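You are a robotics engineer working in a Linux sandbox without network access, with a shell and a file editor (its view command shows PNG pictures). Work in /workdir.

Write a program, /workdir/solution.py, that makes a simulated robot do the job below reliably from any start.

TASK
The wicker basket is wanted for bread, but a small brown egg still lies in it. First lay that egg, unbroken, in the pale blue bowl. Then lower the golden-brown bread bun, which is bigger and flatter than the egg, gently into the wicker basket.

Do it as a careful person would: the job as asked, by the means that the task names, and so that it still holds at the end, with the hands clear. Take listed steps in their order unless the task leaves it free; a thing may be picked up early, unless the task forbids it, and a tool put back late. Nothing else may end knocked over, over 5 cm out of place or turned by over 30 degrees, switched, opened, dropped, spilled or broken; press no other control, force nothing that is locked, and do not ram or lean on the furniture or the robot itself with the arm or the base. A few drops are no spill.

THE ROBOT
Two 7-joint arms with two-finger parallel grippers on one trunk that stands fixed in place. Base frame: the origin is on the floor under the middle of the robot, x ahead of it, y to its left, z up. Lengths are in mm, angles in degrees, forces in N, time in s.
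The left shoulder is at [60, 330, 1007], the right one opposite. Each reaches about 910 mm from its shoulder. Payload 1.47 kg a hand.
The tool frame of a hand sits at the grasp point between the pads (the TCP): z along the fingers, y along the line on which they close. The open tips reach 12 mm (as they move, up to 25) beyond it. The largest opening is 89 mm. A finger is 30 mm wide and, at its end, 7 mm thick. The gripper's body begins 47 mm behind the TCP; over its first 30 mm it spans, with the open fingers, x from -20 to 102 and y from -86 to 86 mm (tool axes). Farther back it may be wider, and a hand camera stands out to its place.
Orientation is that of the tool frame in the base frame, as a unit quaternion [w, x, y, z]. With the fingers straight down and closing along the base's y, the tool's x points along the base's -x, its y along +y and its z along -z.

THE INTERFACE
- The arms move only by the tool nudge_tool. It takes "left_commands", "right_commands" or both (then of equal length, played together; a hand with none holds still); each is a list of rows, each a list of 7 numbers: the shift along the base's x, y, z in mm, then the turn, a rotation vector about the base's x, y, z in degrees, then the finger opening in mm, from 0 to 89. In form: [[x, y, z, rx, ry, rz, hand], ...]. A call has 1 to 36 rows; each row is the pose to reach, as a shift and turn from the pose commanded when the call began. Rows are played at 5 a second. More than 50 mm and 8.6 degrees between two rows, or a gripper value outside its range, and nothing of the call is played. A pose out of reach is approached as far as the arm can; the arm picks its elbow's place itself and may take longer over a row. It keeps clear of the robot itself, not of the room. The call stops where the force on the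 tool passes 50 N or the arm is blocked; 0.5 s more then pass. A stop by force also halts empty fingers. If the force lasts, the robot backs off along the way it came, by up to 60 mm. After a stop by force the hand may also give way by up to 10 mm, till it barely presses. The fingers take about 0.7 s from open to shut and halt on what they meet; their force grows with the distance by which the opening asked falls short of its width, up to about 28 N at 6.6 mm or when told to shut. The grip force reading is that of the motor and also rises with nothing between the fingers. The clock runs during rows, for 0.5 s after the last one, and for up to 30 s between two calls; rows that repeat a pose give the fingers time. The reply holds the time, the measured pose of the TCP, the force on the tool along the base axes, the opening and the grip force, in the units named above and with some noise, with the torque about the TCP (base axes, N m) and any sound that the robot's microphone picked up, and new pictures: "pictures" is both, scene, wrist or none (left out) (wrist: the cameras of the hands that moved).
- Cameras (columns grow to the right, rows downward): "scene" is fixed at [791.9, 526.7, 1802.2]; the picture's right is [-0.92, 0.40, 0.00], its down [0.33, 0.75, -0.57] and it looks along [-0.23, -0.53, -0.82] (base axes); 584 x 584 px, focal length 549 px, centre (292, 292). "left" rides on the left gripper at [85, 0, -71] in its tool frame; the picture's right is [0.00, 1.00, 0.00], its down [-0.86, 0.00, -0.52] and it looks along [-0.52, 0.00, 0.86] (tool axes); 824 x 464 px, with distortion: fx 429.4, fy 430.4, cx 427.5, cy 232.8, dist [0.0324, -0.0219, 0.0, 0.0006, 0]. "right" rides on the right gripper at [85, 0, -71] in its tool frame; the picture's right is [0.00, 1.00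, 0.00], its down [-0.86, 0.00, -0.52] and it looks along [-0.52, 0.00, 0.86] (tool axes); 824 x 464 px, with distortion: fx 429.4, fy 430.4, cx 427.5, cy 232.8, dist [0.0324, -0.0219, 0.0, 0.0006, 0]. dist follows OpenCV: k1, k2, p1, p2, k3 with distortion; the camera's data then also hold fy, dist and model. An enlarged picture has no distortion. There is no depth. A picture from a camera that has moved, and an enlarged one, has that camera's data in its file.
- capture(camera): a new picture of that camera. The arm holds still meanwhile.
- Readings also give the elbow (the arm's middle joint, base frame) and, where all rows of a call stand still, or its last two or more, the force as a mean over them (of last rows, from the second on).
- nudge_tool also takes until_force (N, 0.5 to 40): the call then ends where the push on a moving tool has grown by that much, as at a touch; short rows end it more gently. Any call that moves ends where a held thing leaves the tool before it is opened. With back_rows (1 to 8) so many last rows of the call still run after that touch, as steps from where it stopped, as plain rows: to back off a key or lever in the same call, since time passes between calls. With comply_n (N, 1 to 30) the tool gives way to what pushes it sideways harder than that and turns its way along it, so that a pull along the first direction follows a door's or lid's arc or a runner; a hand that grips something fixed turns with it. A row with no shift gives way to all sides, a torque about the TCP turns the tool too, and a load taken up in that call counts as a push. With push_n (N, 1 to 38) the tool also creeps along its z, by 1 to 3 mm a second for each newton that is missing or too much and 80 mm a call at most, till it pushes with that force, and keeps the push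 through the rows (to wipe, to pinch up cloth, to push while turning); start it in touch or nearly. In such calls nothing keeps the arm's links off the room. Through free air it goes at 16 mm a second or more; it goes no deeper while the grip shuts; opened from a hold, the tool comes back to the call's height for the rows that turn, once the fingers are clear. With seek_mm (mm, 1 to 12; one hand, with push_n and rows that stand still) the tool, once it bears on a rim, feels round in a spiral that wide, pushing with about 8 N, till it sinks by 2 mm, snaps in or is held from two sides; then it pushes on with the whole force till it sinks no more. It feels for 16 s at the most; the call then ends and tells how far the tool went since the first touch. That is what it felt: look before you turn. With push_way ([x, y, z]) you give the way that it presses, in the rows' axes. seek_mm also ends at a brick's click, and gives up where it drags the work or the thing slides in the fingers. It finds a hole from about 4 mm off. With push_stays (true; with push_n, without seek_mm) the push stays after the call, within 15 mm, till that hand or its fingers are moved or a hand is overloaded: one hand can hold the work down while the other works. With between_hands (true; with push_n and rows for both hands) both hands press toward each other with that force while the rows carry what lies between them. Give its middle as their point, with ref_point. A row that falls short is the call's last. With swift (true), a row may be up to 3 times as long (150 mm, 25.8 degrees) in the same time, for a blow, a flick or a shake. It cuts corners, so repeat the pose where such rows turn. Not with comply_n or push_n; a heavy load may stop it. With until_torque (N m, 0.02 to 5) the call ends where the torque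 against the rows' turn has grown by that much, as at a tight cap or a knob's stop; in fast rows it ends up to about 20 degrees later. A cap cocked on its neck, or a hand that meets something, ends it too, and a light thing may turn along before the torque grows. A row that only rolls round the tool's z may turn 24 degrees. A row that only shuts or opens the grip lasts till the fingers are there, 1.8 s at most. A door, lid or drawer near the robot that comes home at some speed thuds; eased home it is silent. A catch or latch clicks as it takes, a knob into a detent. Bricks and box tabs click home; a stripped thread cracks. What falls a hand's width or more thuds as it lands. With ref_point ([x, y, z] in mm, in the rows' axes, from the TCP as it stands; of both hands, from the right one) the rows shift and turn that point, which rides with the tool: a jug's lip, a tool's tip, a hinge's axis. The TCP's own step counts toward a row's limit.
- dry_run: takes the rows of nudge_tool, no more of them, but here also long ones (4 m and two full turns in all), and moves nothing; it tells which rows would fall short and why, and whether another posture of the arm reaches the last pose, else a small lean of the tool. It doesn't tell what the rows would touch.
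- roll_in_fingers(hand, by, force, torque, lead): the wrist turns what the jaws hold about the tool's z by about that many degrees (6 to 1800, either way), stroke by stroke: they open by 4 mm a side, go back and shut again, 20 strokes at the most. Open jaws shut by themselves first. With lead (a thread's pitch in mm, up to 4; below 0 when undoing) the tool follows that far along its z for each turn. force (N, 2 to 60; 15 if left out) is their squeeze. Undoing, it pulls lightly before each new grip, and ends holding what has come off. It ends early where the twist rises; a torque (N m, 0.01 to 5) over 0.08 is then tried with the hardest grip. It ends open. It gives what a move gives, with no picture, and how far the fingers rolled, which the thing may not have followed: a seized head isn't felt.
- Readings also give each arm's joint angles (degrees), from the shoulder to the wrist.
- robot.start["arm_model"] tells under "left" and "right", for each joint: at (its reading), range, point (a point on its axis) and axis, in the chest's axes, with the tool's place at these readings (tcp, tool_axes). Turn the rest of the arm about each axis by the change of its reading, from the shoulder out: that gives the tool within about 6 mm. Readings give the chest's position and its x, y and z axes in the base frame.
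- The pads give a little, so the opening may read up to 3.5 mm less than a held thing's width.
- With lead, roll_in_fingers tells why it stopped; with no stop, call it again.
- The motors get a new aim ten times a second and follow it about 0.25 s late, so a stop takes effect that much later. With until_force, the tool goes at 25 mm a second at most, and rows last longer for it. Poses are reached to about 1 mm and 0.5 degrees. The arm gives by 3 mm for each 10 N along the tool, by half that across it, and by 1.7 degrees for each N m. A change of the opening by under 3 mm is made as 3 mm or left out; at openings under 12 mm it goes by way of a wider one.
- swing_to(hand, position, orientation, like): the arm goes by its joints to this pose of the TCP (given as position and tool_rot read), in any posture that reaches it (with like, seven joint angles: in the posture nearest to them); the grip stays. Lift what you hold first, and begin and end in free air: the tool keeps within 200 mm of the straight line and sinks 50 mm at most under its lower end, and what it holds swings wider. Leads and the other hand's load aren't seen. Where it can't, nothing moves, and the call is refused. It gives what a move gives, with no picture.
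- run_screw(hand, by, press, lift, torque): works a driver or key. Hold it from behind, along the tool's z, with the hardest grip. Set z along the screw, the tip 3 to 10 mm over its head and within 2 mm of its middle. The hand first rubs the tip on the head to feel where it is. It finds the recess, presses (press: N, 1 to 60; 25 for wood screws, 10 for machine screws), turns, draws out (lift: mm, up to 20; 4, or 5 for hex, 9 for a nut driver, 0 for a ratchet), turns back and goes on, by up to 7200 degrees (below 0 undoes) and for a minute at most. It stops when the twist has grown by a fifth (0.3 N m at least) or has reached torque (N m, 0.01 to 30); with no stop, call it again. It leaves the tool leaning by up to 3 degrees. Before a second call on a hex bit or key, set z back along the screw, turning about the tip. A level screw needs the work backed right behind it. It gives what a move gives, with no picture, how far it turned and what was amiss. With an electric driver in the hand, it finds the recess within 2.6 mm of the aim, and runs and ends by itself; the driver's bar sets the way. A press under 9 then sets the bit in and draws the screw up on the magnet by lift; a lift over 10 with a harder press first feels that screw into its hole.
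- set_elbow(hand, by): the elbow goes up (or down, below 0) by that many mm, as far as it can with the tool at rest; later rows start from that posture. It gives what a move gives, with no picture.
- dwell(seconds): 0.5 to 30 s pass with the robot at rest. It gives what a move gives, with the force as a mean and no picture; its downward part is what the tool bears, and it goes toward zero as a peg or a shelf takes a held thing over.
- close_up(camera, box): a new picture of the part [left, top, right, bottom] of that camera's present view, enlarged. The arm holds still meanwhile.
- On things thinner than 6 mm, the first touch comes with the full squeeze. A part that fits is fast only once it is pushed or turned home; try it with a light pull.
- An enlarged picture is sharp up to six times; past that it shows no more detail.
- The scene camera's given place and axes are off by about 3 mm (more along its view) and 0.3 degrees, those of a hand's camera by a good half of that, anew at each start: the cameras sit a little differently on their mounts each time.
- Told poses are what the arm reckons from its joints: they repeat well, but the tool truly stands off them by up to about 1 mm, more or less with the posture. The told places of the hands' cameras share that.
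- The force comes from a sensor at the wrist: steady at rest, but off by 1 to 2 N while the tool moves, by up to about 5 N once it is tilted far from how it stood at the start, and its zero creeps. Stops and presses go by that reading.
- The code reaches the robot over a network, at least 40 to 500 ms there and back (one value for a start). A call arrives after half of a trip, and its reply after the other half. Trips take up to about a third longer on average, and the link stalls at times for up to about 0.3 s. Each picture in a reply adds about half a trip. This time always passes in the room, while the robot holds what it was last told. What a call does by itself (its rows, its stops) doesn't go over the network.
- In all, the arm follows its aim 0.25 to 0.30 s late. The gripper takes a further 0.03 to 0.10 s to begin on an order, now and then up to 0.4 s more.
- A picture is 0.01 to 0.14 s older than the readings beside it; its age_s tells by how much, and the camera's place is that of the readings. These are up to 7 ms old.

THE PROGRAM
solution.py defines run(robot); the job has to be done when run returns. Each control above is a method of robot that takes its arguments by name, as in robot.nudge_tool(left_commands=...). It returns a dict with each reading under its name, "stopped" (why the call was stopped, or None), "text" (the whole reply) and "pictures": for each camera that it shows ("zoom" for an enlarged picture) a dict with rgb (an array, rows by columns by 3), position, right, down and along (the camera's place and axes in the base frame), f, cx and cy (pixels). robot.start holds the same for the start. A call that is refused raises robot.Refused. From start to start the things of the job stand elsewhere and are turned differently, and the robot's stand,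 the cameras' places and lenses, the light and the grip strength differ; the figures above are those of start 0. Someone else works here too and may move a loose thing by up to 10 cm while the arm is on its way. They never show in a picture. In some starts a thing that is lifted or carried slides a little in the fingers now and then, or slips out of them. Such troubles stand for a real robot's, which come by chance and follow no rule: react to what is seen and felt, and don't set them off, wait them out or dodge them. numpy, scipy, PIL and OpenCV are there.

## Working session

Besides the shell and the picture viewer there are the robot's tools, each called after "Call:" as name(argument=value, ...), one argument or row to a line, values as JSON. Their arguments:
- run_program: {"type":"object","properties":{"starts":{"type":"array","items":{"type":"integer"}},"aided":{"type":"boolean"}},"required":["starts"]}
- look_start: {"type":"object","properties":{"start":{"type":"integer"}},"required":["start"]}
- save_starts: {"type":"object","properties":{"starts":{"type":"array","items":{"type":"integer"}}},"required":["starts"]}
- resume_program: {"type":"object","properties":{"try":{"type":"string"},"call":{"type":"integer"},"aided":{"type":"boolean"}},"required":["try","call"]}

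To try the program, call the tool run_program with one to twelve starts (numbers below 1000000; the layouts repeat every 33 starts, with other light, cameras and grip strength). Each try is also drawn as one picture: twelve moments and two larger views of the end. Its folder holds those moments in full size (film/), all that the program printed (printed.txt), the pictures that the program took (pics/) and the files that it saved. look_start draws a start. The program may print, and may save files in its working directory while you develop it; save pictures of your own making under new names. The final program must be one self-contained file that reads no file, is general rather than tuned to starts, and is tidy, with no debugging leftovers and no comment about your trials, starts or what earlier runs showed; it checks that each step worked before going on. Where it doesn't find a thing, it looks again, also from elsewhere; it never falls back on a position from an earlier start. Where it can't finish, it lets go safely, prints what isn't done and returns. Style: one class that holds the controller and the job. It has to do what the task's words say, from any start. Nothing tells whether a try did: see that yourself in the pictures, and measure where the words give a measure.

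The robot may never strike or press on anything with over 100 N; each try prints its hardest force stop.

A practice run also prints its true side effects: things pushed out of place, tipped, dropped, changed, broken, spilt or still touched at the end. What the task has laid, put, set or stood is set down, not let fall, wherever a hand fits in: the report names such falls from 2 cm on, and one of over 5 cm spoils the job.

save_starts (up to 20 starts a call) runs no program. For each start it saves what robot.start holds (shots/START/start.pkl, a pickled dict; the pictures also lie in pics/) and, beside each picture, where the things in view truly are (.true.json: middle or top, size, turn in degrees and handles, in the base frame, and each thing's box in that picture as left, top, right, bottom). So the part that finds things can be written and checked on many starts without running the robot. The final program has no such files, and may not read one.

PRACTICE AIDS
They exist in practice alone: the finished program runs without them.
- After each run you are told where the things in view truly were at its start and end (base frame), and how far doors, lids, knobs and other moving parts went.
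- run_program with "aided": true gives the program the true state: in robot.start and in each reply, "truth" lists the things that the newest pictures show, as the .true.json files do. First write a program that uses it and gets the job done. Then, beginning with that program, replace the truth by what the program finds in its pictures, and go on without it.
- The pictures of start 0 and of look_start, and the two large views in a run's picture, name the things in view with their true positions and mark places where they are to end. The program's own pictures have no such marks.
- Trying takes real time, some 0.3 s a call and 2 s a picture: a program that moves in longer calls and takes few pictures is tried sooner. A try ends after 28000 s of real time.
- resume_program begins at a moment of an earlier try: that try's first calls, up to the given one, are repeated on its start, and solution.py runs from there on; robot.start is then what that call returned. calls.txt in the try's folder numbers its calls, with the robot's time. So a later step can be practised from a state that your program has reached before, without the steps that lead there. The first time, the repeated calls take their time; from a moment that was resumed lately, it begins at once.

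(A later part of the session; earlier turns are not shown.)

Call:
run_program(
  starts=[167,168,170,171,173,174,175,176,178,180,181,182],
)

```text
start 167: the program ran to its end; ended at 144 s after 72 calls; force stops 0; side effects: none; picture: runs/016_start167/film.png
truly, at the start (base frame, mm): egg middle [690.0, -90.0, 935.0], turned -83.0 degrees; blue bowl middle [541.0, -354.0, 935.0], turned 52.0 degrees; bun middle [817.0, 279.0, 928.0]; wicker basket middle [700.0, -118.0, 960.0], turned 180.0 degrees
truly, at the end (base frame, mm): egg middle [535.0, -356.0, 941.0], turned -104.0 degrees; blue bowl middle [541.0, -354.0, 935.0], turned 52.0 degrees; bun middle [704.0, -122.0, 934.0]; wicker basket middle [700.0, -118.0, 960.0], turned 180.0 degrees
Done: the egg lies in the bowl.
Done: the bun lies in the basket.

start 168: the program ran to its end; ended at 168 s after 70 calls; force stops 0; side effects: none; picture: runs/016_start168/film.png
truly, at the start (base frame, mm): egg middle [740.0, -109.0, 935.0], turned -83.0 degrees; blue bowl middle [597.0, -401.0, 935.0], turned -122.0 degrees; bun middle [575.0, 235.0, 928.0]; wicker basket middle [750.0, -137.0, 960.0], turned 180.0 degrees
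truly, at the end (base frame, mm): egg middle [593.0, -407.0, 941.0], turned -111.0 degrees; blue bowl middle [597.0, -401.0, 935.0], turned -122.0 degrees; bun middle [754.0, -139.0, 934.0]; wicker basket middle [750.0, -137.0, 960.0], turned 180.0 degrees
Done: the egg lies in the bowl.
Done: the bun lies in the basket.

start 170: the program ran to its end; ended at 128 s after 60 calls; force stops 0; side effects: none; picture: runs/016_start170/film.png
truly, at the start (base frame, mm): egg middle [635.0, 48.0, 935.0], turned -89.0 degrees; blue bowl middle [714.0, -316.0, 935.0], turned 142.0 degrees; bun middle [763.0, 235.0, 928.0]; wicker basket middle [644.0, 20.0, 960.0], turned 180.0 degrees
truly, at the end (base frame, mm): egg middle [707.0, -319.0, 941.0], turned -91.0 degrees; blue bowl middle [714.0, -316.0, 935.0], turned 142.0 degrees; bun middle [644.0, 16.0, 934.0]; wicker basket middle [644.0, 20.0, 960.0], turned 180.0 degrees
truly, parts that move: tap spout turns from 0 (shut) to 60 (open) degrees: 0 at the start, 0 to 0 on the way, 0 at the end
Done: the egg lies in the bowl.
Done: the bun lies in the basket.

start 171: the program ran to its end; ended at 139 s after 60 calls; force stops 0; side effects: none; picture: runs/016_start171/film.png
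truly, at the start (base frame, mm): egg middle [741.0, -2.0, 935.0], turned -83.0 degrees; blue bowl middle [717.0, -245.0, 935.0], turned 95.0 degrees; bun middle [825.0, 262.0, 928.0]; wicker basket middle [751.0, -30.0, 960.0], turned -180.0 degrees
truly, at the end (base frame, mm): egg middle [711.0, -250.0, 941.0], turned -63.0 degrees; blue bowl middle [717.0, -245.0, 935.0], turned 95.0 degrees; bun middle [750.0, -34.0, 934.0]; wicker basket middle [751.0, -30.0, 960.0], turned 180.0 degrees
Done: the egg lies in the bowl.
Done: the bun lies in the basket.

start 173: the program ran to its end; ended at 131 s after 60 calls; force stops 0; side effects: none; picture: runs/016_start173/film.png
truly, at the start (base frame, mm): egg middle [617.0, -8.0, 935.0], turned -89.0 degrees; blue bowl middle [737.0, -315.0, 935.0], turned -94.0 degrees; bun middle [527.0, 280.0, 928.0]; wicker basket middle [630.0, -30.0, 960.0], turned -180.0 degrees
truly, at the end (base frame, mm): egg middle [735.0, -312.0, 941.0], turned -87.0 degrees; blue bowl middle [737.0, -315.0, 935.0], turned -94.0 degrees; bun middle [633.0, -38.0, 934.0]; wicker basket middle [630.0, -30.0, 960.0], turned -180.0 degrees
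Done: the egg lies in the bowl.
Done: the bun lies in the basket.

start 174: the program ran to its end; ended at 146 s after 60 calls; force stops 0; side effects: none; picture: runs/016_start174/film.png
truly, at the start (base frame, mm): egg middle [655.0, 47.0, 935.0], turned -85.0 degrees; blue bowl middle [676.0, -331.0, 935.0], turned -180.0 degrees; bun middle [542.0, 327.0, 928.0]; wicker basket middle [662.0, 20.0, 960.0], turned -180.0 degrees
truly, at the end (base frame, mm): egg middle [668.0, -331.0, 941.0], turned -109.0 degrees; blue bowl middle [676.0, -331.0, 935.0], turned -180.0 degrees; bun middle [667.0, 17.0, 934.0]; wicker basket middle [662.0, 20.0, 960.0], turned -180.0 degrees
Done: the egg lies in the bowl.
Done: the bun lies in the basket.

start 175: the program ran to its end; ended at 128 s after 60 calls; force stops 0; side effects: none; picture: runs/016_start175/film.png
truly, at the start (base frame, mm): egg middle [690.0, -69.0, 935.0], turned -83.0 degrees; blue bowl middle [770.0, -340.0, 935.0], turned -176.0 degrees; bun middle [861.0, 95.0, 928.0]; wicker basket middle [700.0, -97.0, 960.0], turned -180.0 degrees
truly, at the end (base frame, mm): egg middle [767.0, -342.0, 941.0], turned -106.0 degrees; blue bowl middle [770.0, -340.0, 935.0], turned -176.0 degrees; bun middle [699.0, -98.0, 934.0]; wicker basket middle [700.0, -97.0, 960.0], turned 180.0 degrees
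Done: the egg lies in the bowl.
Done: the bun lies in the basket.

start 176: the program ran to its end; ended at 146 s after 66 calls; force stops 0; side effects: none; picture: runs/016_start176/film.png
truly, at the start (base frame, mm): egg middle [610.0, 50.0, 935.0], turned -97.0 degrees; blue bowl middle [629.0, -251.0, 935.0], turned 149.0 degrees; bun middle [603.0, 350.0, 928.0]; wicker basket middle [617.0, 20.0, 960.0], turned -180.0 degrees
truly, at the end (base frame, mm): egg middle [626.0, -257.0, 941.0], turned -85.0 degrees; blue bowl middle [629.0, -251.0, 935.0], turned 149.0 degrees; bun middle [621.0, 13.0, 934.0]; wicker basket middle [617.0, 20.0, 960.0], turned 180.0 degrees
Done: the egg lies in the bowl.
Done: the bun lies in the basket.

start 178: the program ran to its end; ended at 134 s after 60 calls; force stops 0; side effects: none; picture: runs/016_start178/film.png
truly, at the start (base frame, mm): egg middle [690.0, -86.0, 935.0], turned -83.0 degrees; blue bowl middle [699.0, -359.0, 935.0], turned 3.0 degrees; bun middle [754.0, 134.0, 928.0]; wicker basket middle [700.0, -114.0, 960.0], turned 180.0 degrees
truly, at the end (base frame, mm): egg middle [692.0, -361.0, 941.0], turned -108.0 degrees; blue bowl middle [699.0, -359.0, 935.0], turned 3.0 degrees; bun middle [706.0, -121.0, 934.0]; wicker basket middle [700.0, -114.0, 960.0], turned 180.0 degrees
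truly, parts that move: tap spout turns from 0 (shut) to 60 (open) degrees: 0 at the start, 0 to 0 on the way, 0 at the end
Done: the egg lies in the bowl.
Done: the bun lies in the basket.

start 180: the program ran to its end; ended at 140 s after 58 calls; force stops 0; side effects: none; picture: runs/016_start180/film.png
truly, at the start (base frame, mm): egg middle [740.0, -136.0, 935.0], turned -83.0 degrees; blue bowl middle [608.0, -395.0, 935.0], turned -154.0 degrees; bun middle [766.0, 110.0, 928.0]; wicker basket middle [750.0, -164.0, 960.0], turned 180.0 degrees
truly, at the end (base frame, mm): egg middle [600.0, -399.0, 941.0], turned -104.0 degrees; blue bowl middle [608.0, -395.0, 935.0], turned -154.0 degrees; bun middle [745.0, -166.0, 934.0]; wicker basket middle [750.0, -164.0, 960.0], turned -180.0 degrees
Done: the egg lies in the bowl.
Done: the bun lies in the basket.

start 181: the program ran to its end; ended at 136 s after 66 calls; force stops 0; side effects: none; picture: runs/016_start181/film.png
truly, at the start (base frame, mm): egg middle [690.0, -6.0, 935.0], turned -83.0 degrees; blue bowl middle [769.0, -282.0, 935.0], turned 149.0 degrees; bun middle [520.0, 360.0, 928.0]; wicker basket middle [700.0, -34.0, 960.0], turned 180.0 degrees
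truly, at the end (base frame, mm): egg middle [762.0, -284.0, 941.0], turned -106.0 degrees; blue bowl middle [769.0, -282.0, 935.0], turned 149.0 degrees; bun middle [709.0, -36.0, 934.0]; wicker basket middle [700.0, -34.0, 960.0], turned 180.0 degrees
Done: the egg lies in the bowl.
Done: the bun lies in the basket.

start 182: the program ran to its end; ended at 183 s after 85 calls; force stops 0; side effects: none; picture: runs/016_start182/film.png
truly, at the start (base frame, mm): egg middle [827.0, -2.0, 935.0], turned -83.0 degrees; blue bowl middle [587.0, -161.0, 935.0], turned -158.0 degrees; bun middle [649.0, 203.0, 928.0]; wicker basket middle [837.0, -30.0, 960.0], turned -180.0 degrees
truly, at the end (base frame, mm): egg middle [580.0, -165.0, 941.0], turned -97.0 degrees; blue bowl middle [587.0, -161.0, 935.0], turned -158.0 degrees; bun middle [835.0, -32.0, 934.0]; wicker basket middle [836.0, -31.0, 960.0], turned 175.0 degrees
Done: the egg lies in the bowl.
Done: the bun lies in the basket.
```

```bash
cd /workdir; ls; ls src dev; wc -l src/*; cat mk.sh; cat src/a_head.py src/b_geom.py
```

```text
dev
mk.sh
mk_aided.sh
pics
runs
shots
solution.py
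src
src_aided
start0
dev:
a.png
b.png
base.py
data.py
e_bun.py
ev.py
fm.py
grip.png
hb.py
kin.py
lib.py
logs.py
m2.py
mock.py
mont.py
plan0.py
pol.py
rep.py
rep2.py
scenes0.png
scenes1.png
scenes2.png
sheet.py
show.py
sol_015.py
st.py
t1.py
t2.py
t3.py
t4.py
t5.py
t6.py
t7.py
tab.py
v.py

src:
a_head.py
b_geom.py
c_vision.py
d_job.py
dev_aided.py
dev_spy.py
dev_truth.py
   61 src/a_head.py
  318 src/b_geom.py
  180 src/c_vision.py
  419 src/d_job.py
    9 src/dev_aided.py
   47 src/dev_spy.py
   41 src/dev_truth.py
 1075 total
cd /workdir; cat src/{a_head.py,b_geom.py,c_vision.py,d_job.py} > solution.py; [ "$1" = spy ] && cat src/dev_spy.py >> solution.py; python -c "import ast;ast.parse(open('solution.py').read())"; python -m pyflakes solution.py 2>/dev/null | head
"""Lay the egg from the wicker basket in the blue bowl, then lower the bun into the basket.

Lengths are in mm and angles in degrees. A pose is a pair (position, rotation matrix) in the base
frame; a layout maps the name of each thing to a dict with its middle ("at") and its outline.
"""
from contextlib import suppress
from itertools import chain

import cv2
import numpy as np
from scipy import ndimage
from scipy.spatial.transform import Rotation, Slerp

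HANDS = ("left", "right")
THINGS = ("basket", "bowl", "bun", "egg")
STEPS = (("egg", "bowl"), ("bun", "basket"))
UP = np.array([0.0, 0.0, 1.0])

# The worktop and the things on it. Vessels are given as a section (radius, height over the top).
WORKTOP, FRONT_EDGE = 910.0, 500.0
SECTION = {
    "basket": [(0, 0), (88, 0), (105, 25), (120, 52), (122, 101), (104, 101), (104, 75), (102, 55),
               (91, 35), (82, 20), (76, 4), (0, 4)],
    "bowl": [(0, 0), (36, 0), (52, 17), (62, 49), (56, 49), (45, 22), (38, 10), (0, 10)],
}
FLOOR = {"basket": 4.0, "bowl": 10.0}
RIM_RADIUS = {"basket": 113.0, "bowl": 59.0}
RIM_HEIGHT = {"basket": 101.0, "bowl": 49.0}
HALF_SIZE = {"egg": (28.5, 21.5, 21.5), "bun": (41.0, 39.5, 19.0)}

# How the hand treats the two loose things: opening on the way in, squeeze, opening to let go.
OPEN_TO_TAKE = {"egg": 58.0, "bun": 89.0}
GRIP_WIDTH = {"egg": 43.0, "bun": 68.0}
SQUEEZE = {"egg": 3.5, "bun": 12.0}
OPEN_TO_LEAVE = {"egg": 10.0, "bun": 20.0}
MOST_SLANT = {"egg": 13.0, "bun": 6.0}
SAG = {"egg": 0.0, "bun": 5.0}          # how far a thing sinks in the fingers once it is lifted
TIP_GAP = {"egg": 9.0, "bun": 4.0}      # how high the finger tips stay over a thing's support
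TRAVEL_HEIGHT = WORKTOP + 160.0
ENOUGH_ROOM = 7.0           # wanted gap between the hand and its surroundings
LEAST_ROOM = 2.0
EASY_REACH = 756.0          # from the shoulder; up to here the leaning hand clears the basket's rim

# The arm and the hand's camera.
WRIST_BACK, WRIST_ASIDE, ARM_LENGTH = 247.0, 76.0, 642.0
CAMERA_AT = np.array([85.0, 0.0, -71.0])
LINE_OF_SIGHT = np.array([-0.44, 0.0, 0.898])       # a little over the picture's middle, clear of the fingers
NEAR_VIEW, FAR_VIEW, VIEW_REACH = 320.0, 450.0, 1050.0
CLEAR_OF_TAP = -420.0       # no view is taken from farther right
SWEEP = [(620, 120), (620, 360), (850, 360), (850, 120), (850, -120), (850, -360), (620, -360), (620, -120)]
MOVED = 12.0                # a larger difference between two sightings calls for a new plan

# How the things look. A tint weighs log(red / green) and log(green / blue) so that the thing stands
# out from what may lie behind it, by about CONTRAST or more; TINT_RANGE bounds the tint of the thing itself.
TINT = {"basket": (1.0, 1.0, 0.0), "bowl": (-1.0, -1.0, -0.1), "bun": (-0.4, 1.0, -0.02), "egg": (1.0, -0.6, 0.0)}
CONTRAST = {"basket": 0.08, "bowl": 0.05, "bun": 0.07, "egg": 0.05}
LEAST_TINT = {"basket": -0.1, "bowl": -0.15, "bun": 0.08, "egg": 0.12}
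SEARCH_RING = {"basket": (112, 137), "bowl": (52, 72), "bun": (29, 54), "egg": (13, 40)}
PROFILE = {"basket": [(88, 2), (104, 25), (118, 52), (123, 88), (119, 98)], "bowl": [(36, 2), (50, 18), (62, 47)]}
ROUGHNESS = {"basket": 4.5, "bowl": 2.0, "bun": 2.2, "egg": 1.8}
SEARCH_AREA = ((465, 1120), (-620, 520))

# ---------------------------------------------------------------------------------------------
# Geometry of the hand and the things
# ---------------------------------------------------------------------------------------------

def unit(v):
    return v / np.maximum(np.linalg.norm(v, axis=-1, keepdims=True), 1e-9)


def heading(angle):
    return np.array([np.cos(np.radians(angle)), np.sin(np.radians(angle)), 0.0 * angle])


def bearing(v):
    return float(np.degrees(np.arctan2(v[1], v[0])))


def apart(a, b):
    """Distance between two places, seen from above."""
    return float(np.hypot(a[0] - b[0], a[1] - b[1]))


def at_height(point, z):
    return np.array([point[0], point[1], z], float)


def leaning(toward, lean, roll=0.0):
    """Tool axes with the fingers leaning from straight down toward a bearing, camera on top."""
    angles = np.stack(np.broadcast_arrays(toward, -np.asarray(lean, float), roll), -1)
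    return Rotation.from_euler("ZYZ", angles, degrees=True).as_matrix() @ np.diag([1.0, -1.0, -1.0])


def tip_reach(opening):
    """How far the finger tips lie beyond the TCP."""
    return np.sqrt(55.0 ** 2 - (opening / 2 - 9.0) ** 2) - 30.0


def box_edges(low, high):
    axes = [np.linspace(a, b, int(np.ceil((b - a) / 10)) + 1) for a, b in zip(low, high)]
    grid = np.stack(np.meshgrid(*axes), -1).reshape(-1, 3)
    return grid[(np.isclose(grid, low) | np.isclose(grid, high)).sum(1) >= 2]


def finger_parts(opening):
    """Points on the plate, the rib and the knuckle of the finger on the tool's +y side."""
    tip, side = tip_reach(opening), opening / 2
    swing = np.arcsin((side - 9.0) / 55.0) + np.radians(26.5)
    knuckle = (35 + 56 * np.sin(swing), -91 + 56 * np.cos(swing))
    link = np.vstack([np.linspace((side + 14, tip - 42), knuckle, 5), np.linspace(knuckle, (45, -90), 5)])
    return [box_edges((-16, side, tip - 40), (16, side + 7, tip)),
            box_edges((-9, side + 7, tip - 45), (9, side + 13, tip - 9)),
            np.vstack([np.c_[np.full(len(link), x), link] for x in (-7.0, 7.0)])]


def finger_points(opening):
    one = np.vstack(finger_parts(opening))
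    return np.vstack([one, one * (1, -1, 1)])


def body_points():
    """Points on the gripper's body, the forearm's end, the side box and the camera (tool axes)."""
    turn = np.linspace(0, 2 * np.pi, 20, endpoint=False)
    rings = []
    for z in [*range(-48, -150, -12), *range(-160, -280, -25)]:
        taper = min((-z - 48) / 100, 1.0)
        c, s = (np.sign(v) * np.abs(v) ** (0.4 + 0.5 * taper) for v in (np.cos(turn), np.sin(turn)))
        x = c * np.where(c > 0, 28 + 12 * taper, 21 + 19 * taper)
        rings.append(np.c_[x, s * (50 - 3 * taper), np.full(len(turn), z)])
    return np.vstack([*rings, box_edges((-56, -16, -120), (-32, 16, -84)),
                      box_edges((73, -13, -100), (108, 13, -68))])


def distance_table(section):
    """Signed distance to a vessel's wall, by height and radius."""
    solid = cv2.fillPoly(np.zeros((400, 400), np.uint8), [np.array(section, np.int32)], 1)
    return ndimage.distance_transform_edt(1 - solid) - ndimage.distance_transform_edt(solid)


BODY = body_points()
DISTANCE = {name: distance_table(section) for name, section in SECTION.items()}


def gap_to_things(points, layout, but):
    """Distance from each point to the worktop or the nearest thing other than `but`."""
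    height = points[..., 2] - WORKTOP
    gap = height
    for name, thing in layout.items():
        if name == but:
            continue
        radius = np.hypot(points[..., 0] - thing["at"][0], points[..., 1] - thing["at"][1])
        if name in DISTANCE:
            cell = (np.clip(v + 0.5, 0, 399).astype(int) for v in (height, radius))
            gap = np.minimum(gap, DISTANCE[name][tuple(cell)])
        else:
            wide, _, high = HALF_SIZE[name]
            aside = np.maximum(radius - wide + high, 0)
            gap = np.minimum(gap, np.hypot(aside, points[..., 2] - thing["at"][2]) - high)
    return gap


def wrist_place(shoulder, position, rotation):
    """Where the wrist lies when it is turned as near to the shoulder as the tool's pose allows."""
    along = rotation[..., 2]
    behind = position - WRIST_BACK * along
    back = shoulder - behind
    return behind + WRIST_ASIDE * unit(back - along * (back * along).sum(-1, keepdims=True))


def overreach(shoulder, position, rotation):
    return np.linalg.norm(wrist_place(shoulder, position, rotation) - shoulder, axis=-1) - ARM_LENGTH


def lean_into_reach(shoulder, position, rotation):
    """The rotations, leaned away from the shoulder by just as much as the positions need."""
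    hinge = unit(np.cross(position - shoulder, UP))
    for _ in range(12):
        short = np.clip(overreach(shoulder, position, rotation), 0, 20)
        if short.max() < 0.2:
            break
        rotation = Rotation.from_rotvec(hinge * short[..., None] / 4.5, degrees=True).as_matrix() @ rotation
    return rotation


def with_small_turns(start, positions, rotations):
    """A path from the pose `start`, with poses put in wherever it turns by more than a row may."""
    positions, rotations = np.vstack([start[0], positions]), Rotation.from_matrix([start[1], *rotations])
    turns = np.degrees((rotations[1:] * rotations[:-1].inv()).magnitude())
    times = np.concatenate([np.linspace(i, i + 1, int(turn / 8) + 2)[1:] for i, turn in enumerate(turns)])
    keys = np.arange(len(positions))
    return np.stack([np.interp(times, keys, axis) for axis in positions.T], -1), Slerp(keys, rotations)(times).as_matrix()


def way_up(rotation):
    """The steepest way up that runs along the pads, scaled to a rise of one."""
    closing = rotation[..., 1]
    way = UP - closing * closing[..., 2:]
    return way / way[..., 2:]


def vessel_around(layout, point):
    """Name of the vessel that a place lies in, or None."""
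    for name in SECTION:
        if name in layout and apart(layout[name]["at"], point) < RIM_RADIUS[name] - 12:
            return name
    return None


def resting_height(name, vessel):
    return WORKTOP + FLOOR.get(vessel, 0.0) + HALF_SIZE[name][2]


def width_across(thing, direction):
    """Width of an egg or a bun along horizontal directions."""
    axis = heading(thing["turn"])
    along = (unit(direction * (1, 1, 0)) * axis).sum(-1) ** 2
    return 2 * np.sqrt(thing["half"][0] ** 2 * along + thing["half"][1] ** 2 * (1 - along))


def grip_offset(name, rotation, width):
    """Where a thing's middle lies in the tool's axes when the pads reach as far round it as they may."""
    rise_x, rise_y, sink = np.abs(np.moveaxis(rotation[..., 2, :], -1, 0))
    x = -10.0 * rotation[..., 2, 0]
    corner = (16 - np.abs(x)) * rise_x + (width / 2 + 7) * rise_y
    overlap = np.clip((HALF_SIZE[name][2] - TIP_GAP[name] - corner) / sink, 10.0, 15.0)
    return np.stack([x, 0 * x, tip_reach(width) - overlap], -1)


def room_on_way_in(shoulder, layout, name, positions, rotations, openings):
    """For each pose, the least gap that hand and forearm keep from everything but `name` while coming down.

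    The finger tips, which have to come close, need only a part of the gap that the rest needs.
    """
    points = np.vstack([BODY, *map(finger_points, openings)])
    tips = points[:, 2] > -14
    room = np.full(len(positions), np.inf)
    for rise in (0, 12, 26, 42, 60, 80):
        there = positions + rise * way_up(rotations)
        turned = lean_into_reach(shoulder, there, rotations)
        gap = gap_to_things(there[:, None] + points @ turned.transpose(0, 2, 1), layout, name)
        gap[:, tips] *= 3.3 if rise < 20 else 1.3
        wrist = wrist_place(shoulder, there, turned)[:, None]
        forearm = wrist + np.linspace(0, 0.25, 4)[:, None] * (shoulder + 250 * UP - wrist)
        room = np.minimum(room, np.minimum(gap.min(1), gap_to_things(forearm, layout, name).min(1) - 65))
    return room


def ways_to_point(shoulder, name, middle):
    """Tool axes with which to handle a thing at a place, and a cost that favours the upright and plain ones."""
    side, lean, roll = np.array([(side, lean, roll) for lean in range(0, 64, 3) for roll in range(-120, 121, 10)
                                 for side in (range(-165, 181, 15) if lean else [0]) if abs(side) <= 60 or lean <= 24]).T
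    rotations = leaning(bearing(middle - shoulder) + side, lean, roll - side)
    slant = np.degrees(np.arcsin(np.abs(rotations[:, 2, 1])))
    cost = 0.08 * lean + 0.12 * slant + 0.012 * np.abs(roll) + 0.05 * np.maximum(np.abs(side) - 60, 0)
    return rotations, np.where(slant < MOST_SLANT[name], cost, np.inf)


def best_pose(shoulder, layout, name, middle, rotations, offsets, cost, openings):
    """The cheapest pose in reach that leaves room on the way in, or None.

    With each of the `rotations`, the thing's middle lies at `offsets` in the tool's axes. The first
    of the `openings` is the one at which the fingers are free of the thing.
    """
    positions = middle - (rotations @ offsets[..., None])[..., 0]
    usable = np.flatnonzero(np.isfinite(cost) & (overreach(shoulder, positions, rotations) < 0))
    usable = usable[np.argsort(cost[usable])]
    for first in range(0, min(len(usable), 1400), 350):
        pick = usable[first:first + 350]
        room = room_on_way_in(shoulder, layout, name, positions[pick], rotations[pick], openings)
        total = cost[pick] - np.minimum(room, 13) - 0.15 * np.minimum(room, 25) + 3 * np.maximum(ENOUGH_ROOM - room, 0)
        if room.max() >= LEAST_ROOM:
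            best = np.argmin(np.where(room < LEAST_ROOM, np.inf, total))
            return {"position": positions[pick[best]], "rotation": rotations[pick[best]], "opening": openings[0],
                    "room": room[best], "cost": total[best]}
    return None


def plan_take(shoulder, layout, name):
    """How to take a thing and how it will then be held: the egg by its waist, if there is room for that."""
    thing = layout[name]
    rotations, cost = ways_to_point(shoulder, name, thing["at"])
    excess = width_across(thing, rotations[:, :, 1]) - 2 * min(thing["half"])
    cost = cost + excess * (1.5 if name == "egg" else 0.2)
    for extra in (0, 6, 12) if name == "egg" else (0,):
        width = GRIP_WIDTH[name] + extra
        allowed = (name == "bun") | (excess < extra + 3) | (extra == 12)
        plan = best_pose(shoulder, layout, name, thing["at"], rotations, grip_offset(name, rotations, width),
                         np.where(allowed, cost, np.inf), (OPEN_TO_TAKE[name] + extra, width))
        if plan:
            hold = {"name": name, "width": width, "offset": grip_offset(name, plan["rotation"], width),
                    "up": plan["rotation"][2], "vessel": vessel_around(layout, thing["at"])}
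            return {**plan, "hold": hold}
    return None


def plan_set_down(shoulder, layout, place, hold):
    """How to set a held thing down at a place, about as level as it lay."""
    name = hold["name"]
    middle = at_height(place, resting_height(name, vessel_around(layout, place)))
    rotations, cost = ways_to_point(shoulder, name, middle)
    tipped = np.degrees(np.arccos(np.clip(rotations[:, 2] @ hold["up"], -1, 1)))
    openings = (hold["width"] + OPEN_TO_LEAVE[name], hold["width"])
    return best_pose(shoulder, layout, name, middle, rotations, hold["offset"] + (0, 0, SAG[name]),
                     np.where(tipped < 45, cost + 0.08 * tipped, np.inf), openings)


def free_places(layout, name):
    """Places on the worktop with room for a thing, from the one where it lay outward."""
    places = [layout[name]["at"] + radius * heading(angle) for radius in (0, 40, 100, 200)
              for angle in range(0, 360 if radius else 1, 60)]
    return [place for place in places if not vessel_around(layout, place) and place[0] > FRONT_EDGE + 50
            and gap_to_things(at_height(place, WORKTOP + 50), layout, name) > HALF_SIZE[name][0] + 5]


def with_basket_moved(layout, shift):
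    """The layout after the basket, with what lies in it, has slid by `shift`."""
    return {name: {**thing, "at": thing["at"] + shift}
            if name == "basket" or vessel_around(layout, thing["at"]) == "basket" else thing
            for name, thing in layout.items()}


def room_to_slide(layout, shift):
    """The least gap between the sliding basket and the things beside it or the worktop's edge."""
    path = layout["basket"]["at"] + np.linspace(0.1, 1, 10)[:, None] * shift
    radius = {"bowl": 62.0, "bun": HALF_SIZE["bun"][0], "egg": HALF_SIZE["egg"][0]}
    gaps = [min(apart(p, thing["at"]) for p in path) - 122.0 - radius[name] for name, thing in layout.items()
            if name != "basket" and vessel_around(layout, thing["at"]) != "basket"]
    return min(gaps + [path[-1, 0] - FRONT_EDGE - 100.0])


def shift_into_reach(shoulder, layout, point, reach):
    """The shortest free slide of the basket that brings a point in it within `reach` of a shoulder, or None."""
    options = []
    for turn in range(-50, 51, 10):
        way = heading(bearing(shoulder - point) + turn)
        length = next((d for d in range(25, 240, 5) if apart(point + d * way, shoulder) < reach), None)
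        if length is not None and (room := room_to_slide(layout, length * way)) > 8:
            options.append((length - 1.5 * min(room, 45), turn, length * way))
    return min(options)[2] if options else None


def plan_rim_grip(shoulder, middle, shift):
    """The most upright pose that grips the basket's rim and stays in reach while it slides."""
    near = bearing(shoulder - middle)
    for lean in range(24, 67, 2):
        for angle in (60, -60, 50, -50, 70, -70, 40, -40):
            position = at_height(middle + RIM_RADIUS["basket"] * heading(near + angle), WORKTOP + 95)
            rotation = leaning(near + angle + np.sign(angle) * 90, lean)
            if max(overreach(shoulder, p, rotation) for p in (position, position + shift)) < -5:
                return {"position": position, "rotation": rotation}
    return None


def view_target(layout, place):
    """What to aim the camera at to see a place: the whole basket if the place lies in it."""
    if vessel_around(layout, place) == "basket":
        return at_height(layout["basket"]["at"], WORKTOP + RIM_HEIGHT["basket"])
    return place


def view_pose(shoulder, target, distance):
    """A pose from which the hand's camera looks at a place from as nearly above as the arm allows."""
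    target = np.array([target[0], max(target[1], CLEAR_OF_TAP), target[2]])
    for lean in range(26, 70, 2):
        rotation = leaning(bearing(target - shoulder), lean)
        position = target - rotation @ (distance * LINE_OF_SIGHT + CAMERA_AT)
        position[2] = max(position[2], TRAVEL_HEIGHT)
        if overreach(shoulder, position, rotation) < -3:
            break
    return position, rotation


def has_changed(before, after, place, watched):
    """Whether the things near a place now lie differently enough to call for a new plan."""
    for name, thing in after.items():
        if min(apart(thing["at"], place), apart(before[name]["at"], place)) < 260:
            if apart(thing["at"], before[name]["at"]) > MOVED:
                return True
    return watched == "egg" and abs((after["egg"]["turn"] - before["egg"]["turn"] + 90) % 180 - 90) > 25
```

```bash
cd /workdir; cat src/c_vision.py
```

```text
# ---------------------------------------------------------------------------------------------
# Finding the things in a picture
# ---------------------------------------------------------------------------------------------

NORMALS = heading(np.arange(0, 360, 5.0)).T


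def to_pixels(view, points):
    local = (points - view["position"]) @ view["axes"].T
    return local[..., :2] / np.where(local[..., 2:] > 5, local[..., 2:], np.nan) * view["focal"] + view["centre"]


def ellipsoid(half):
    tilt = np.radians(np.arange(-80, 81, 8.0))[:, None, None]
    return ((np.cos(tilt) * NORMALS + np.sin(tilt) * UP) * half).reshape(-1, 3)


def hand_cover(position, rotation, opening, hold):
    """Point clouds round the fingers and what they hold, which hide a part of the hand camera's view."""
    clouds = [part * (1, side, 1) for part in finger_parts(opening) for side in (1, -1)]
    if hold:
        name = hold["name"]
        clouds.append(hold["offset"] + (0, 0, SAG[name]) + ellipsoid(HALF_SIZE[name][0] + 4))
    return [position + cloud @ rotation.T for cloud in clouds]


def make_view(picture, cover=()):
    """A picture as a pinhole camera's log colour ratios; NaN where the point clouds in `cover` hide it."""
    view = {"position": np.array(picture["position"], float),
            "axes": np.array([picture[axis] for axis in ("right", "down", "along")], float),
            "focal": np.array([picture["f"], picture.get("fy", picture["f"])], float),
            "centre": np.array([picture["cx"], picture["cy"]], float)}
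    rgb = picture["rgb"].astype(np.float32)
    seen = np.ones(rgb.shape[:2], np.uint8)
    if picture.get("dist") is not None:
        matrix = np.r_[np.c_[np.diag(view["focal"]), view["centre"]], [[0, 0, 1]]]
        rgb, seen = (cv2.undistort(v, matrix, np.array(picture["dist"], float)) for v in (rgb, seen))
    for cloud in cover:
        pixels = to_pixels(view, cloud)
        hull = cv2.convexHull(pixels[np.isfinite(pixels[:, 0])].astype(np.int32))
        cv2.fillConvexPoly(seen, hull, 0)
        cv2.polylines(seen, [hull], True, 0, 12)
    pixel = (view["position"][2] - WORKTOP) / view["focal"][0]
    blur = float(np.clip(0.8 / pixel, 0.6, 1.8))
    logs = np.log(cv2.GaussianBlur(rgb, (0, 0), blur) + 6)
    light = logs.mean(2)
    grain = np.abs(light - cv2.GaussianBlur(light, (0, 0), 1.5 * blur))
    disc = cv2.getStructuringElement(cv2.MORPH_ELLIPSE, (2 * round(2.4 + 2.4 * blur) + 1,) * 2)
    grain = np.log(cv2.erode(cv2.GaussianBlur(grain, (0, 0), 0.6 + blur), disc) + 0.001)
    view["cues"] = np.dstack([logs[..., :2] - logs[..., 1:], np.clip(grain - np.median(grain), -1.5, 0.2)])
    view["cues"][cv2.erode(seen, np.ones((3, 3))) == 0] = np.nan
    return view


def tint_at(view, name, points):
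    """The tint that marks a thing, as seen at an array of points in the room; NaN where unseen."""
    pixels = np.nan_to_num(to_pixels(view, points), nan=-9.0).clip(-9, 9999).astype(np.float32)
    cues = cv2.remap(view["cues"], pixels.reshape(len(points), -1, 2), None, cv2.INTER_LINEAR,
                     borderMode=cv2.BORDER_CONSTANT, borderValue=(np.nan,) * 3)
    return (cues @ np.float32(TINT[name])).reshape(points.shape[:-1])


def likely_places(view, name, count=3, cell=3.0):
    """The places on the worktop round which a thing's tint ends in a ring of its size."""
    inner, outer = SEARCH_RING[name]
    margin = int(outer / cell) + 1
    x, y = (np.arange(low - margin * cell, high + margin * cell, cell) for low, high in SEARCH_AREA)
    level = WORKTOP + (RIM_HEIGHT[name] - 5 if name in SECTION else HALF_SIZE[name][2] + 3)
    tint = tint_at(view, name, np.stack(np.broadcast_arrays(x[:, None], y, level), -1))
    rows, columns = np.array(tint.shape) - 2 * margin
    total, seen = np.zeros((2, rows, columns), np.float32)
    for normal in NORMALS[::2, :2]:
        (a, b), (c, d) = (margin + np.round(normal * radius / cell).astype(int) for radius in (inner, outer))
        step = tint[a:a + rows, b:b + columns] - tint[c:c + rows, d:d + columns]
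        total += np.nan_to_num(np.clip(step / (2 * CONTRAST[name]), -0.5, 1))
        seen += np.isfinite(step)
    score = cv2.GaussianBlur(total / (seen + 9), (0, 0), 1.0)
    peaks = np.argwhere((score == ndimage.maximum_filter(score, 13)) & (score > 0.25))
    peaks = peaks[np.argsort(-score[tuple(peaks.T)])[:count]]
    return [np.array([x[i + margin], y[j + margin], 0.0]) for i, j in peaks]


def outline(view, name, thing):
    """For each of the NORMALS, the point of a thing that lies on its outline as the camera sees it."""
    if name in SECTION:
        points = at_height(thing["at"], WORKTOP) + np.vstack([r * NORMALS + z * UP for r, z in PROFILE[name]])
    else:
        turn = Rotation.from_euler("z", thing["turn"], degrees=True)
        points = thing["at"] + turn.apply(ellipsoid((*thing["half"], HALF_SIZE[name][2])))
    rays = points - view["position"]
    return points[np.argmax((rays / -rays[:, 2:]) @ NORMALS.T, axis=0)]


def edge_offsets(view, name, points, reach, window):
    """How far out from each outline point the thing's tint drops most steeply, and by how much."""
    pitch = window / 4
    offsets = np.arange(-round(reach / pitch) - 4, round(reach / pitch) + 5) * pitch
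    across = np.cross(NORMALS, UP)[:, None, None] * np.linspace(-0.5, 0.5, 3)[:, None] * window
    tint = tint_at(view, name, points[:, None, None] + NORMALS[:, None, None] * offsets[:, None, None] + across)
    drop = ndimage.correlate1d(tint.mean(2), np.r_[np.ones(4), 0, -np.ones(4)] / 4, axis=1)[:, 4:-4]
    offsets = offsets[4:-4]
    seen = np.isfinite(drop[:, np.abs(offsets) <= window]).all(1)
    best = np.argmax(np.nan_to_num(drop, nan=-9.0) * (1 - 0.4 * (offsets / reach) ** 2), axis=1)
    return offsets[best], np.where(seen, drop[np.arange(len(best)), best], np.nan)


def behind_basket(view, points, layout):
    if "basket" not in layout:
        return np.zeros(len(points), bool)
    rays = view["position"] - points
    sight = points[:, None] + (rays / rays[:, 2:])[:, None] * np.arange(8, 100, 4.0)[:, None]
    return gap_to_things(sight, {"basket": layout["basket"]}, None).min(1) < 3


def fit_thing(view, name, place, layout):
    """Fit a thing's outline to the picture from a first guess. The result tells how well it matches."""
    angle = np.arctan2(NORMALS[:, 1], NORMALS[:, 0])
    terms = np.c_[NORMALS[:, :2], np.ones(len(angle)), np.cos(2 * angle), np.sin(2 * angle)]
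    stiffness = np.diag([0.01, 0.01, 12, 1e4, 1e4] if name in SECTION else [0.01, 0.01, 3, 0.6, 0.6])
    pixel = np.linalg.norm(at_height(place, WORKTOP) - view["position"]) / view["focal"][0]
    tolerance = np.hypot(ROUGHNESS[name], 0.8 * pixel)
    thing, shape = {"at": place}, np.zeros(3)
    for reach in (20, 14, 10, 8, 8):
        if name in SECTION:
            thing["at"] = at_height(thing["at"], WORKTOP + RIM_HEIGHT[name] / 2)
        else:
            radius, oval = np.mean(HALF_SIZE[name][:2]) + shape[0], min(np.hypot(*shape[1:]), 8.0)
            thing = {"at": at_height(thing["at"], resting_height(name, vessel_around(layout, thing["at"]))),
                     "half": (radius + oval, radius - oval), "turn": bearing(shape[1:]) / 2}
        points = outline(view, name, thing)
        offset, drop = edge_offsets(view, name, points, reach + pixel, max(2 * pixel, 1.2 * ROUGHNESS[name]))
        seen = np.isfinite(drop) & ~(behind_basket(view, points, layout) & (name != "basket"))
        strength = np.where(seen, np.clip(drop / CONTRAST[name] - 0.4, 0, 1), 0)
        offset -= shape[0] * (name in SECTION)
        prior, change = np.r_[0, 0, shape], np.zeros(5)
        for scale in np.geomspace(reach, tolerance, 8):
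            weighted = terms.T * strength / (1 + ((offset - terms @ change) / scale) ** 2) ** 2
            change = np.linalg.solve(weighted @ terms + stiffness, weighted @ offset - stiffness @ prior)
        thing["at"] = thing["at"] + np.r_[change[:2], 0]
        shape = shape + change[2:]
        if abs(shape[0]) > 9:
            return None
    bands = (terms @ change)[:, None] + tolerance * np.array([-3.5, -2.5, -1.5, 1.5, 2.5, 3.5])
    inside, outside = tint_at(view, name, points[:, None] + bands[..., None] * NORMALS[:, None]).reshape(-1, 2, 3).mean(2).T
    matched = (strength > 0.3) & (np.abs(offset - terms @ change) < 1.5 * tolerance)
    matched &= ~(inside < np.fmax(outside + 0.5 * CONTRAST[name], LEAST_TINT[name]))
    footing = 0.6 * SEARCH_RING[name][0]
    if matched.sum() < 10 or not all(low + footing < v < high - footing for v, (low, high) in zip(thing["at"], SEARCH_AREA)):
        return None
    spread = np.linalg.eigvalsh(np.cov(NORMALS[matched, :2].T, bias=True))[0]
    error = 1 + 2.6 * pixel + tolerance / np.sqrt(matched.sum() * spread + 0.1)
    match = matched.sum() / seen.sum()
    return {**thing, "match": match, "score": match * matched.mean(), "error": error,
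            "ground": np.median(np.nan_to_num(outside[matched], nan=-0.05))}


def find_things(view, names, layout):
    """The things that a view shows. The farther from where a thing lay, the more of its outline must show."""
    found = {}
    for name in names:
        known = {**layout, **found}
        last = [known[name]["at"]] if name in known else []
        fits = [fit for place in likely_places(view, name) + last if (fit := fit_thing(view, name, place, known))]
        if name == "bowl" and "basket" in known:
            fits = [fit for fit in fits if apart(fit["at"], known["basket"]["at"]) > 150]
        fits = [fit for fit in fits if not last or apart(fit["at"], last[0]) < 130 or fit["score"] > 0.6]
        if fits:
            best = max(fits, key=lambda fit: fit["score"])
            stayed = last and apart(best["at"], last[0]) < 15
            if best["score"] > 0.42 or stayed and best["score"] > 0.15 and best["match"] > 0.5:
                found[name] = best
    return found


def bun_in_fingers(view, position, rotation, hold, ground):
    """Whether the gap between the fingers shows the bun's tint rather than `ground`, that of the worktop."""
    tint = tint_at(view, "bun", position + (hold["offset"] + ellipsoid((25, 25, 10))) @ rotation.T)
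    return np.mean(tint < ground + 0.09) < 0.25
```

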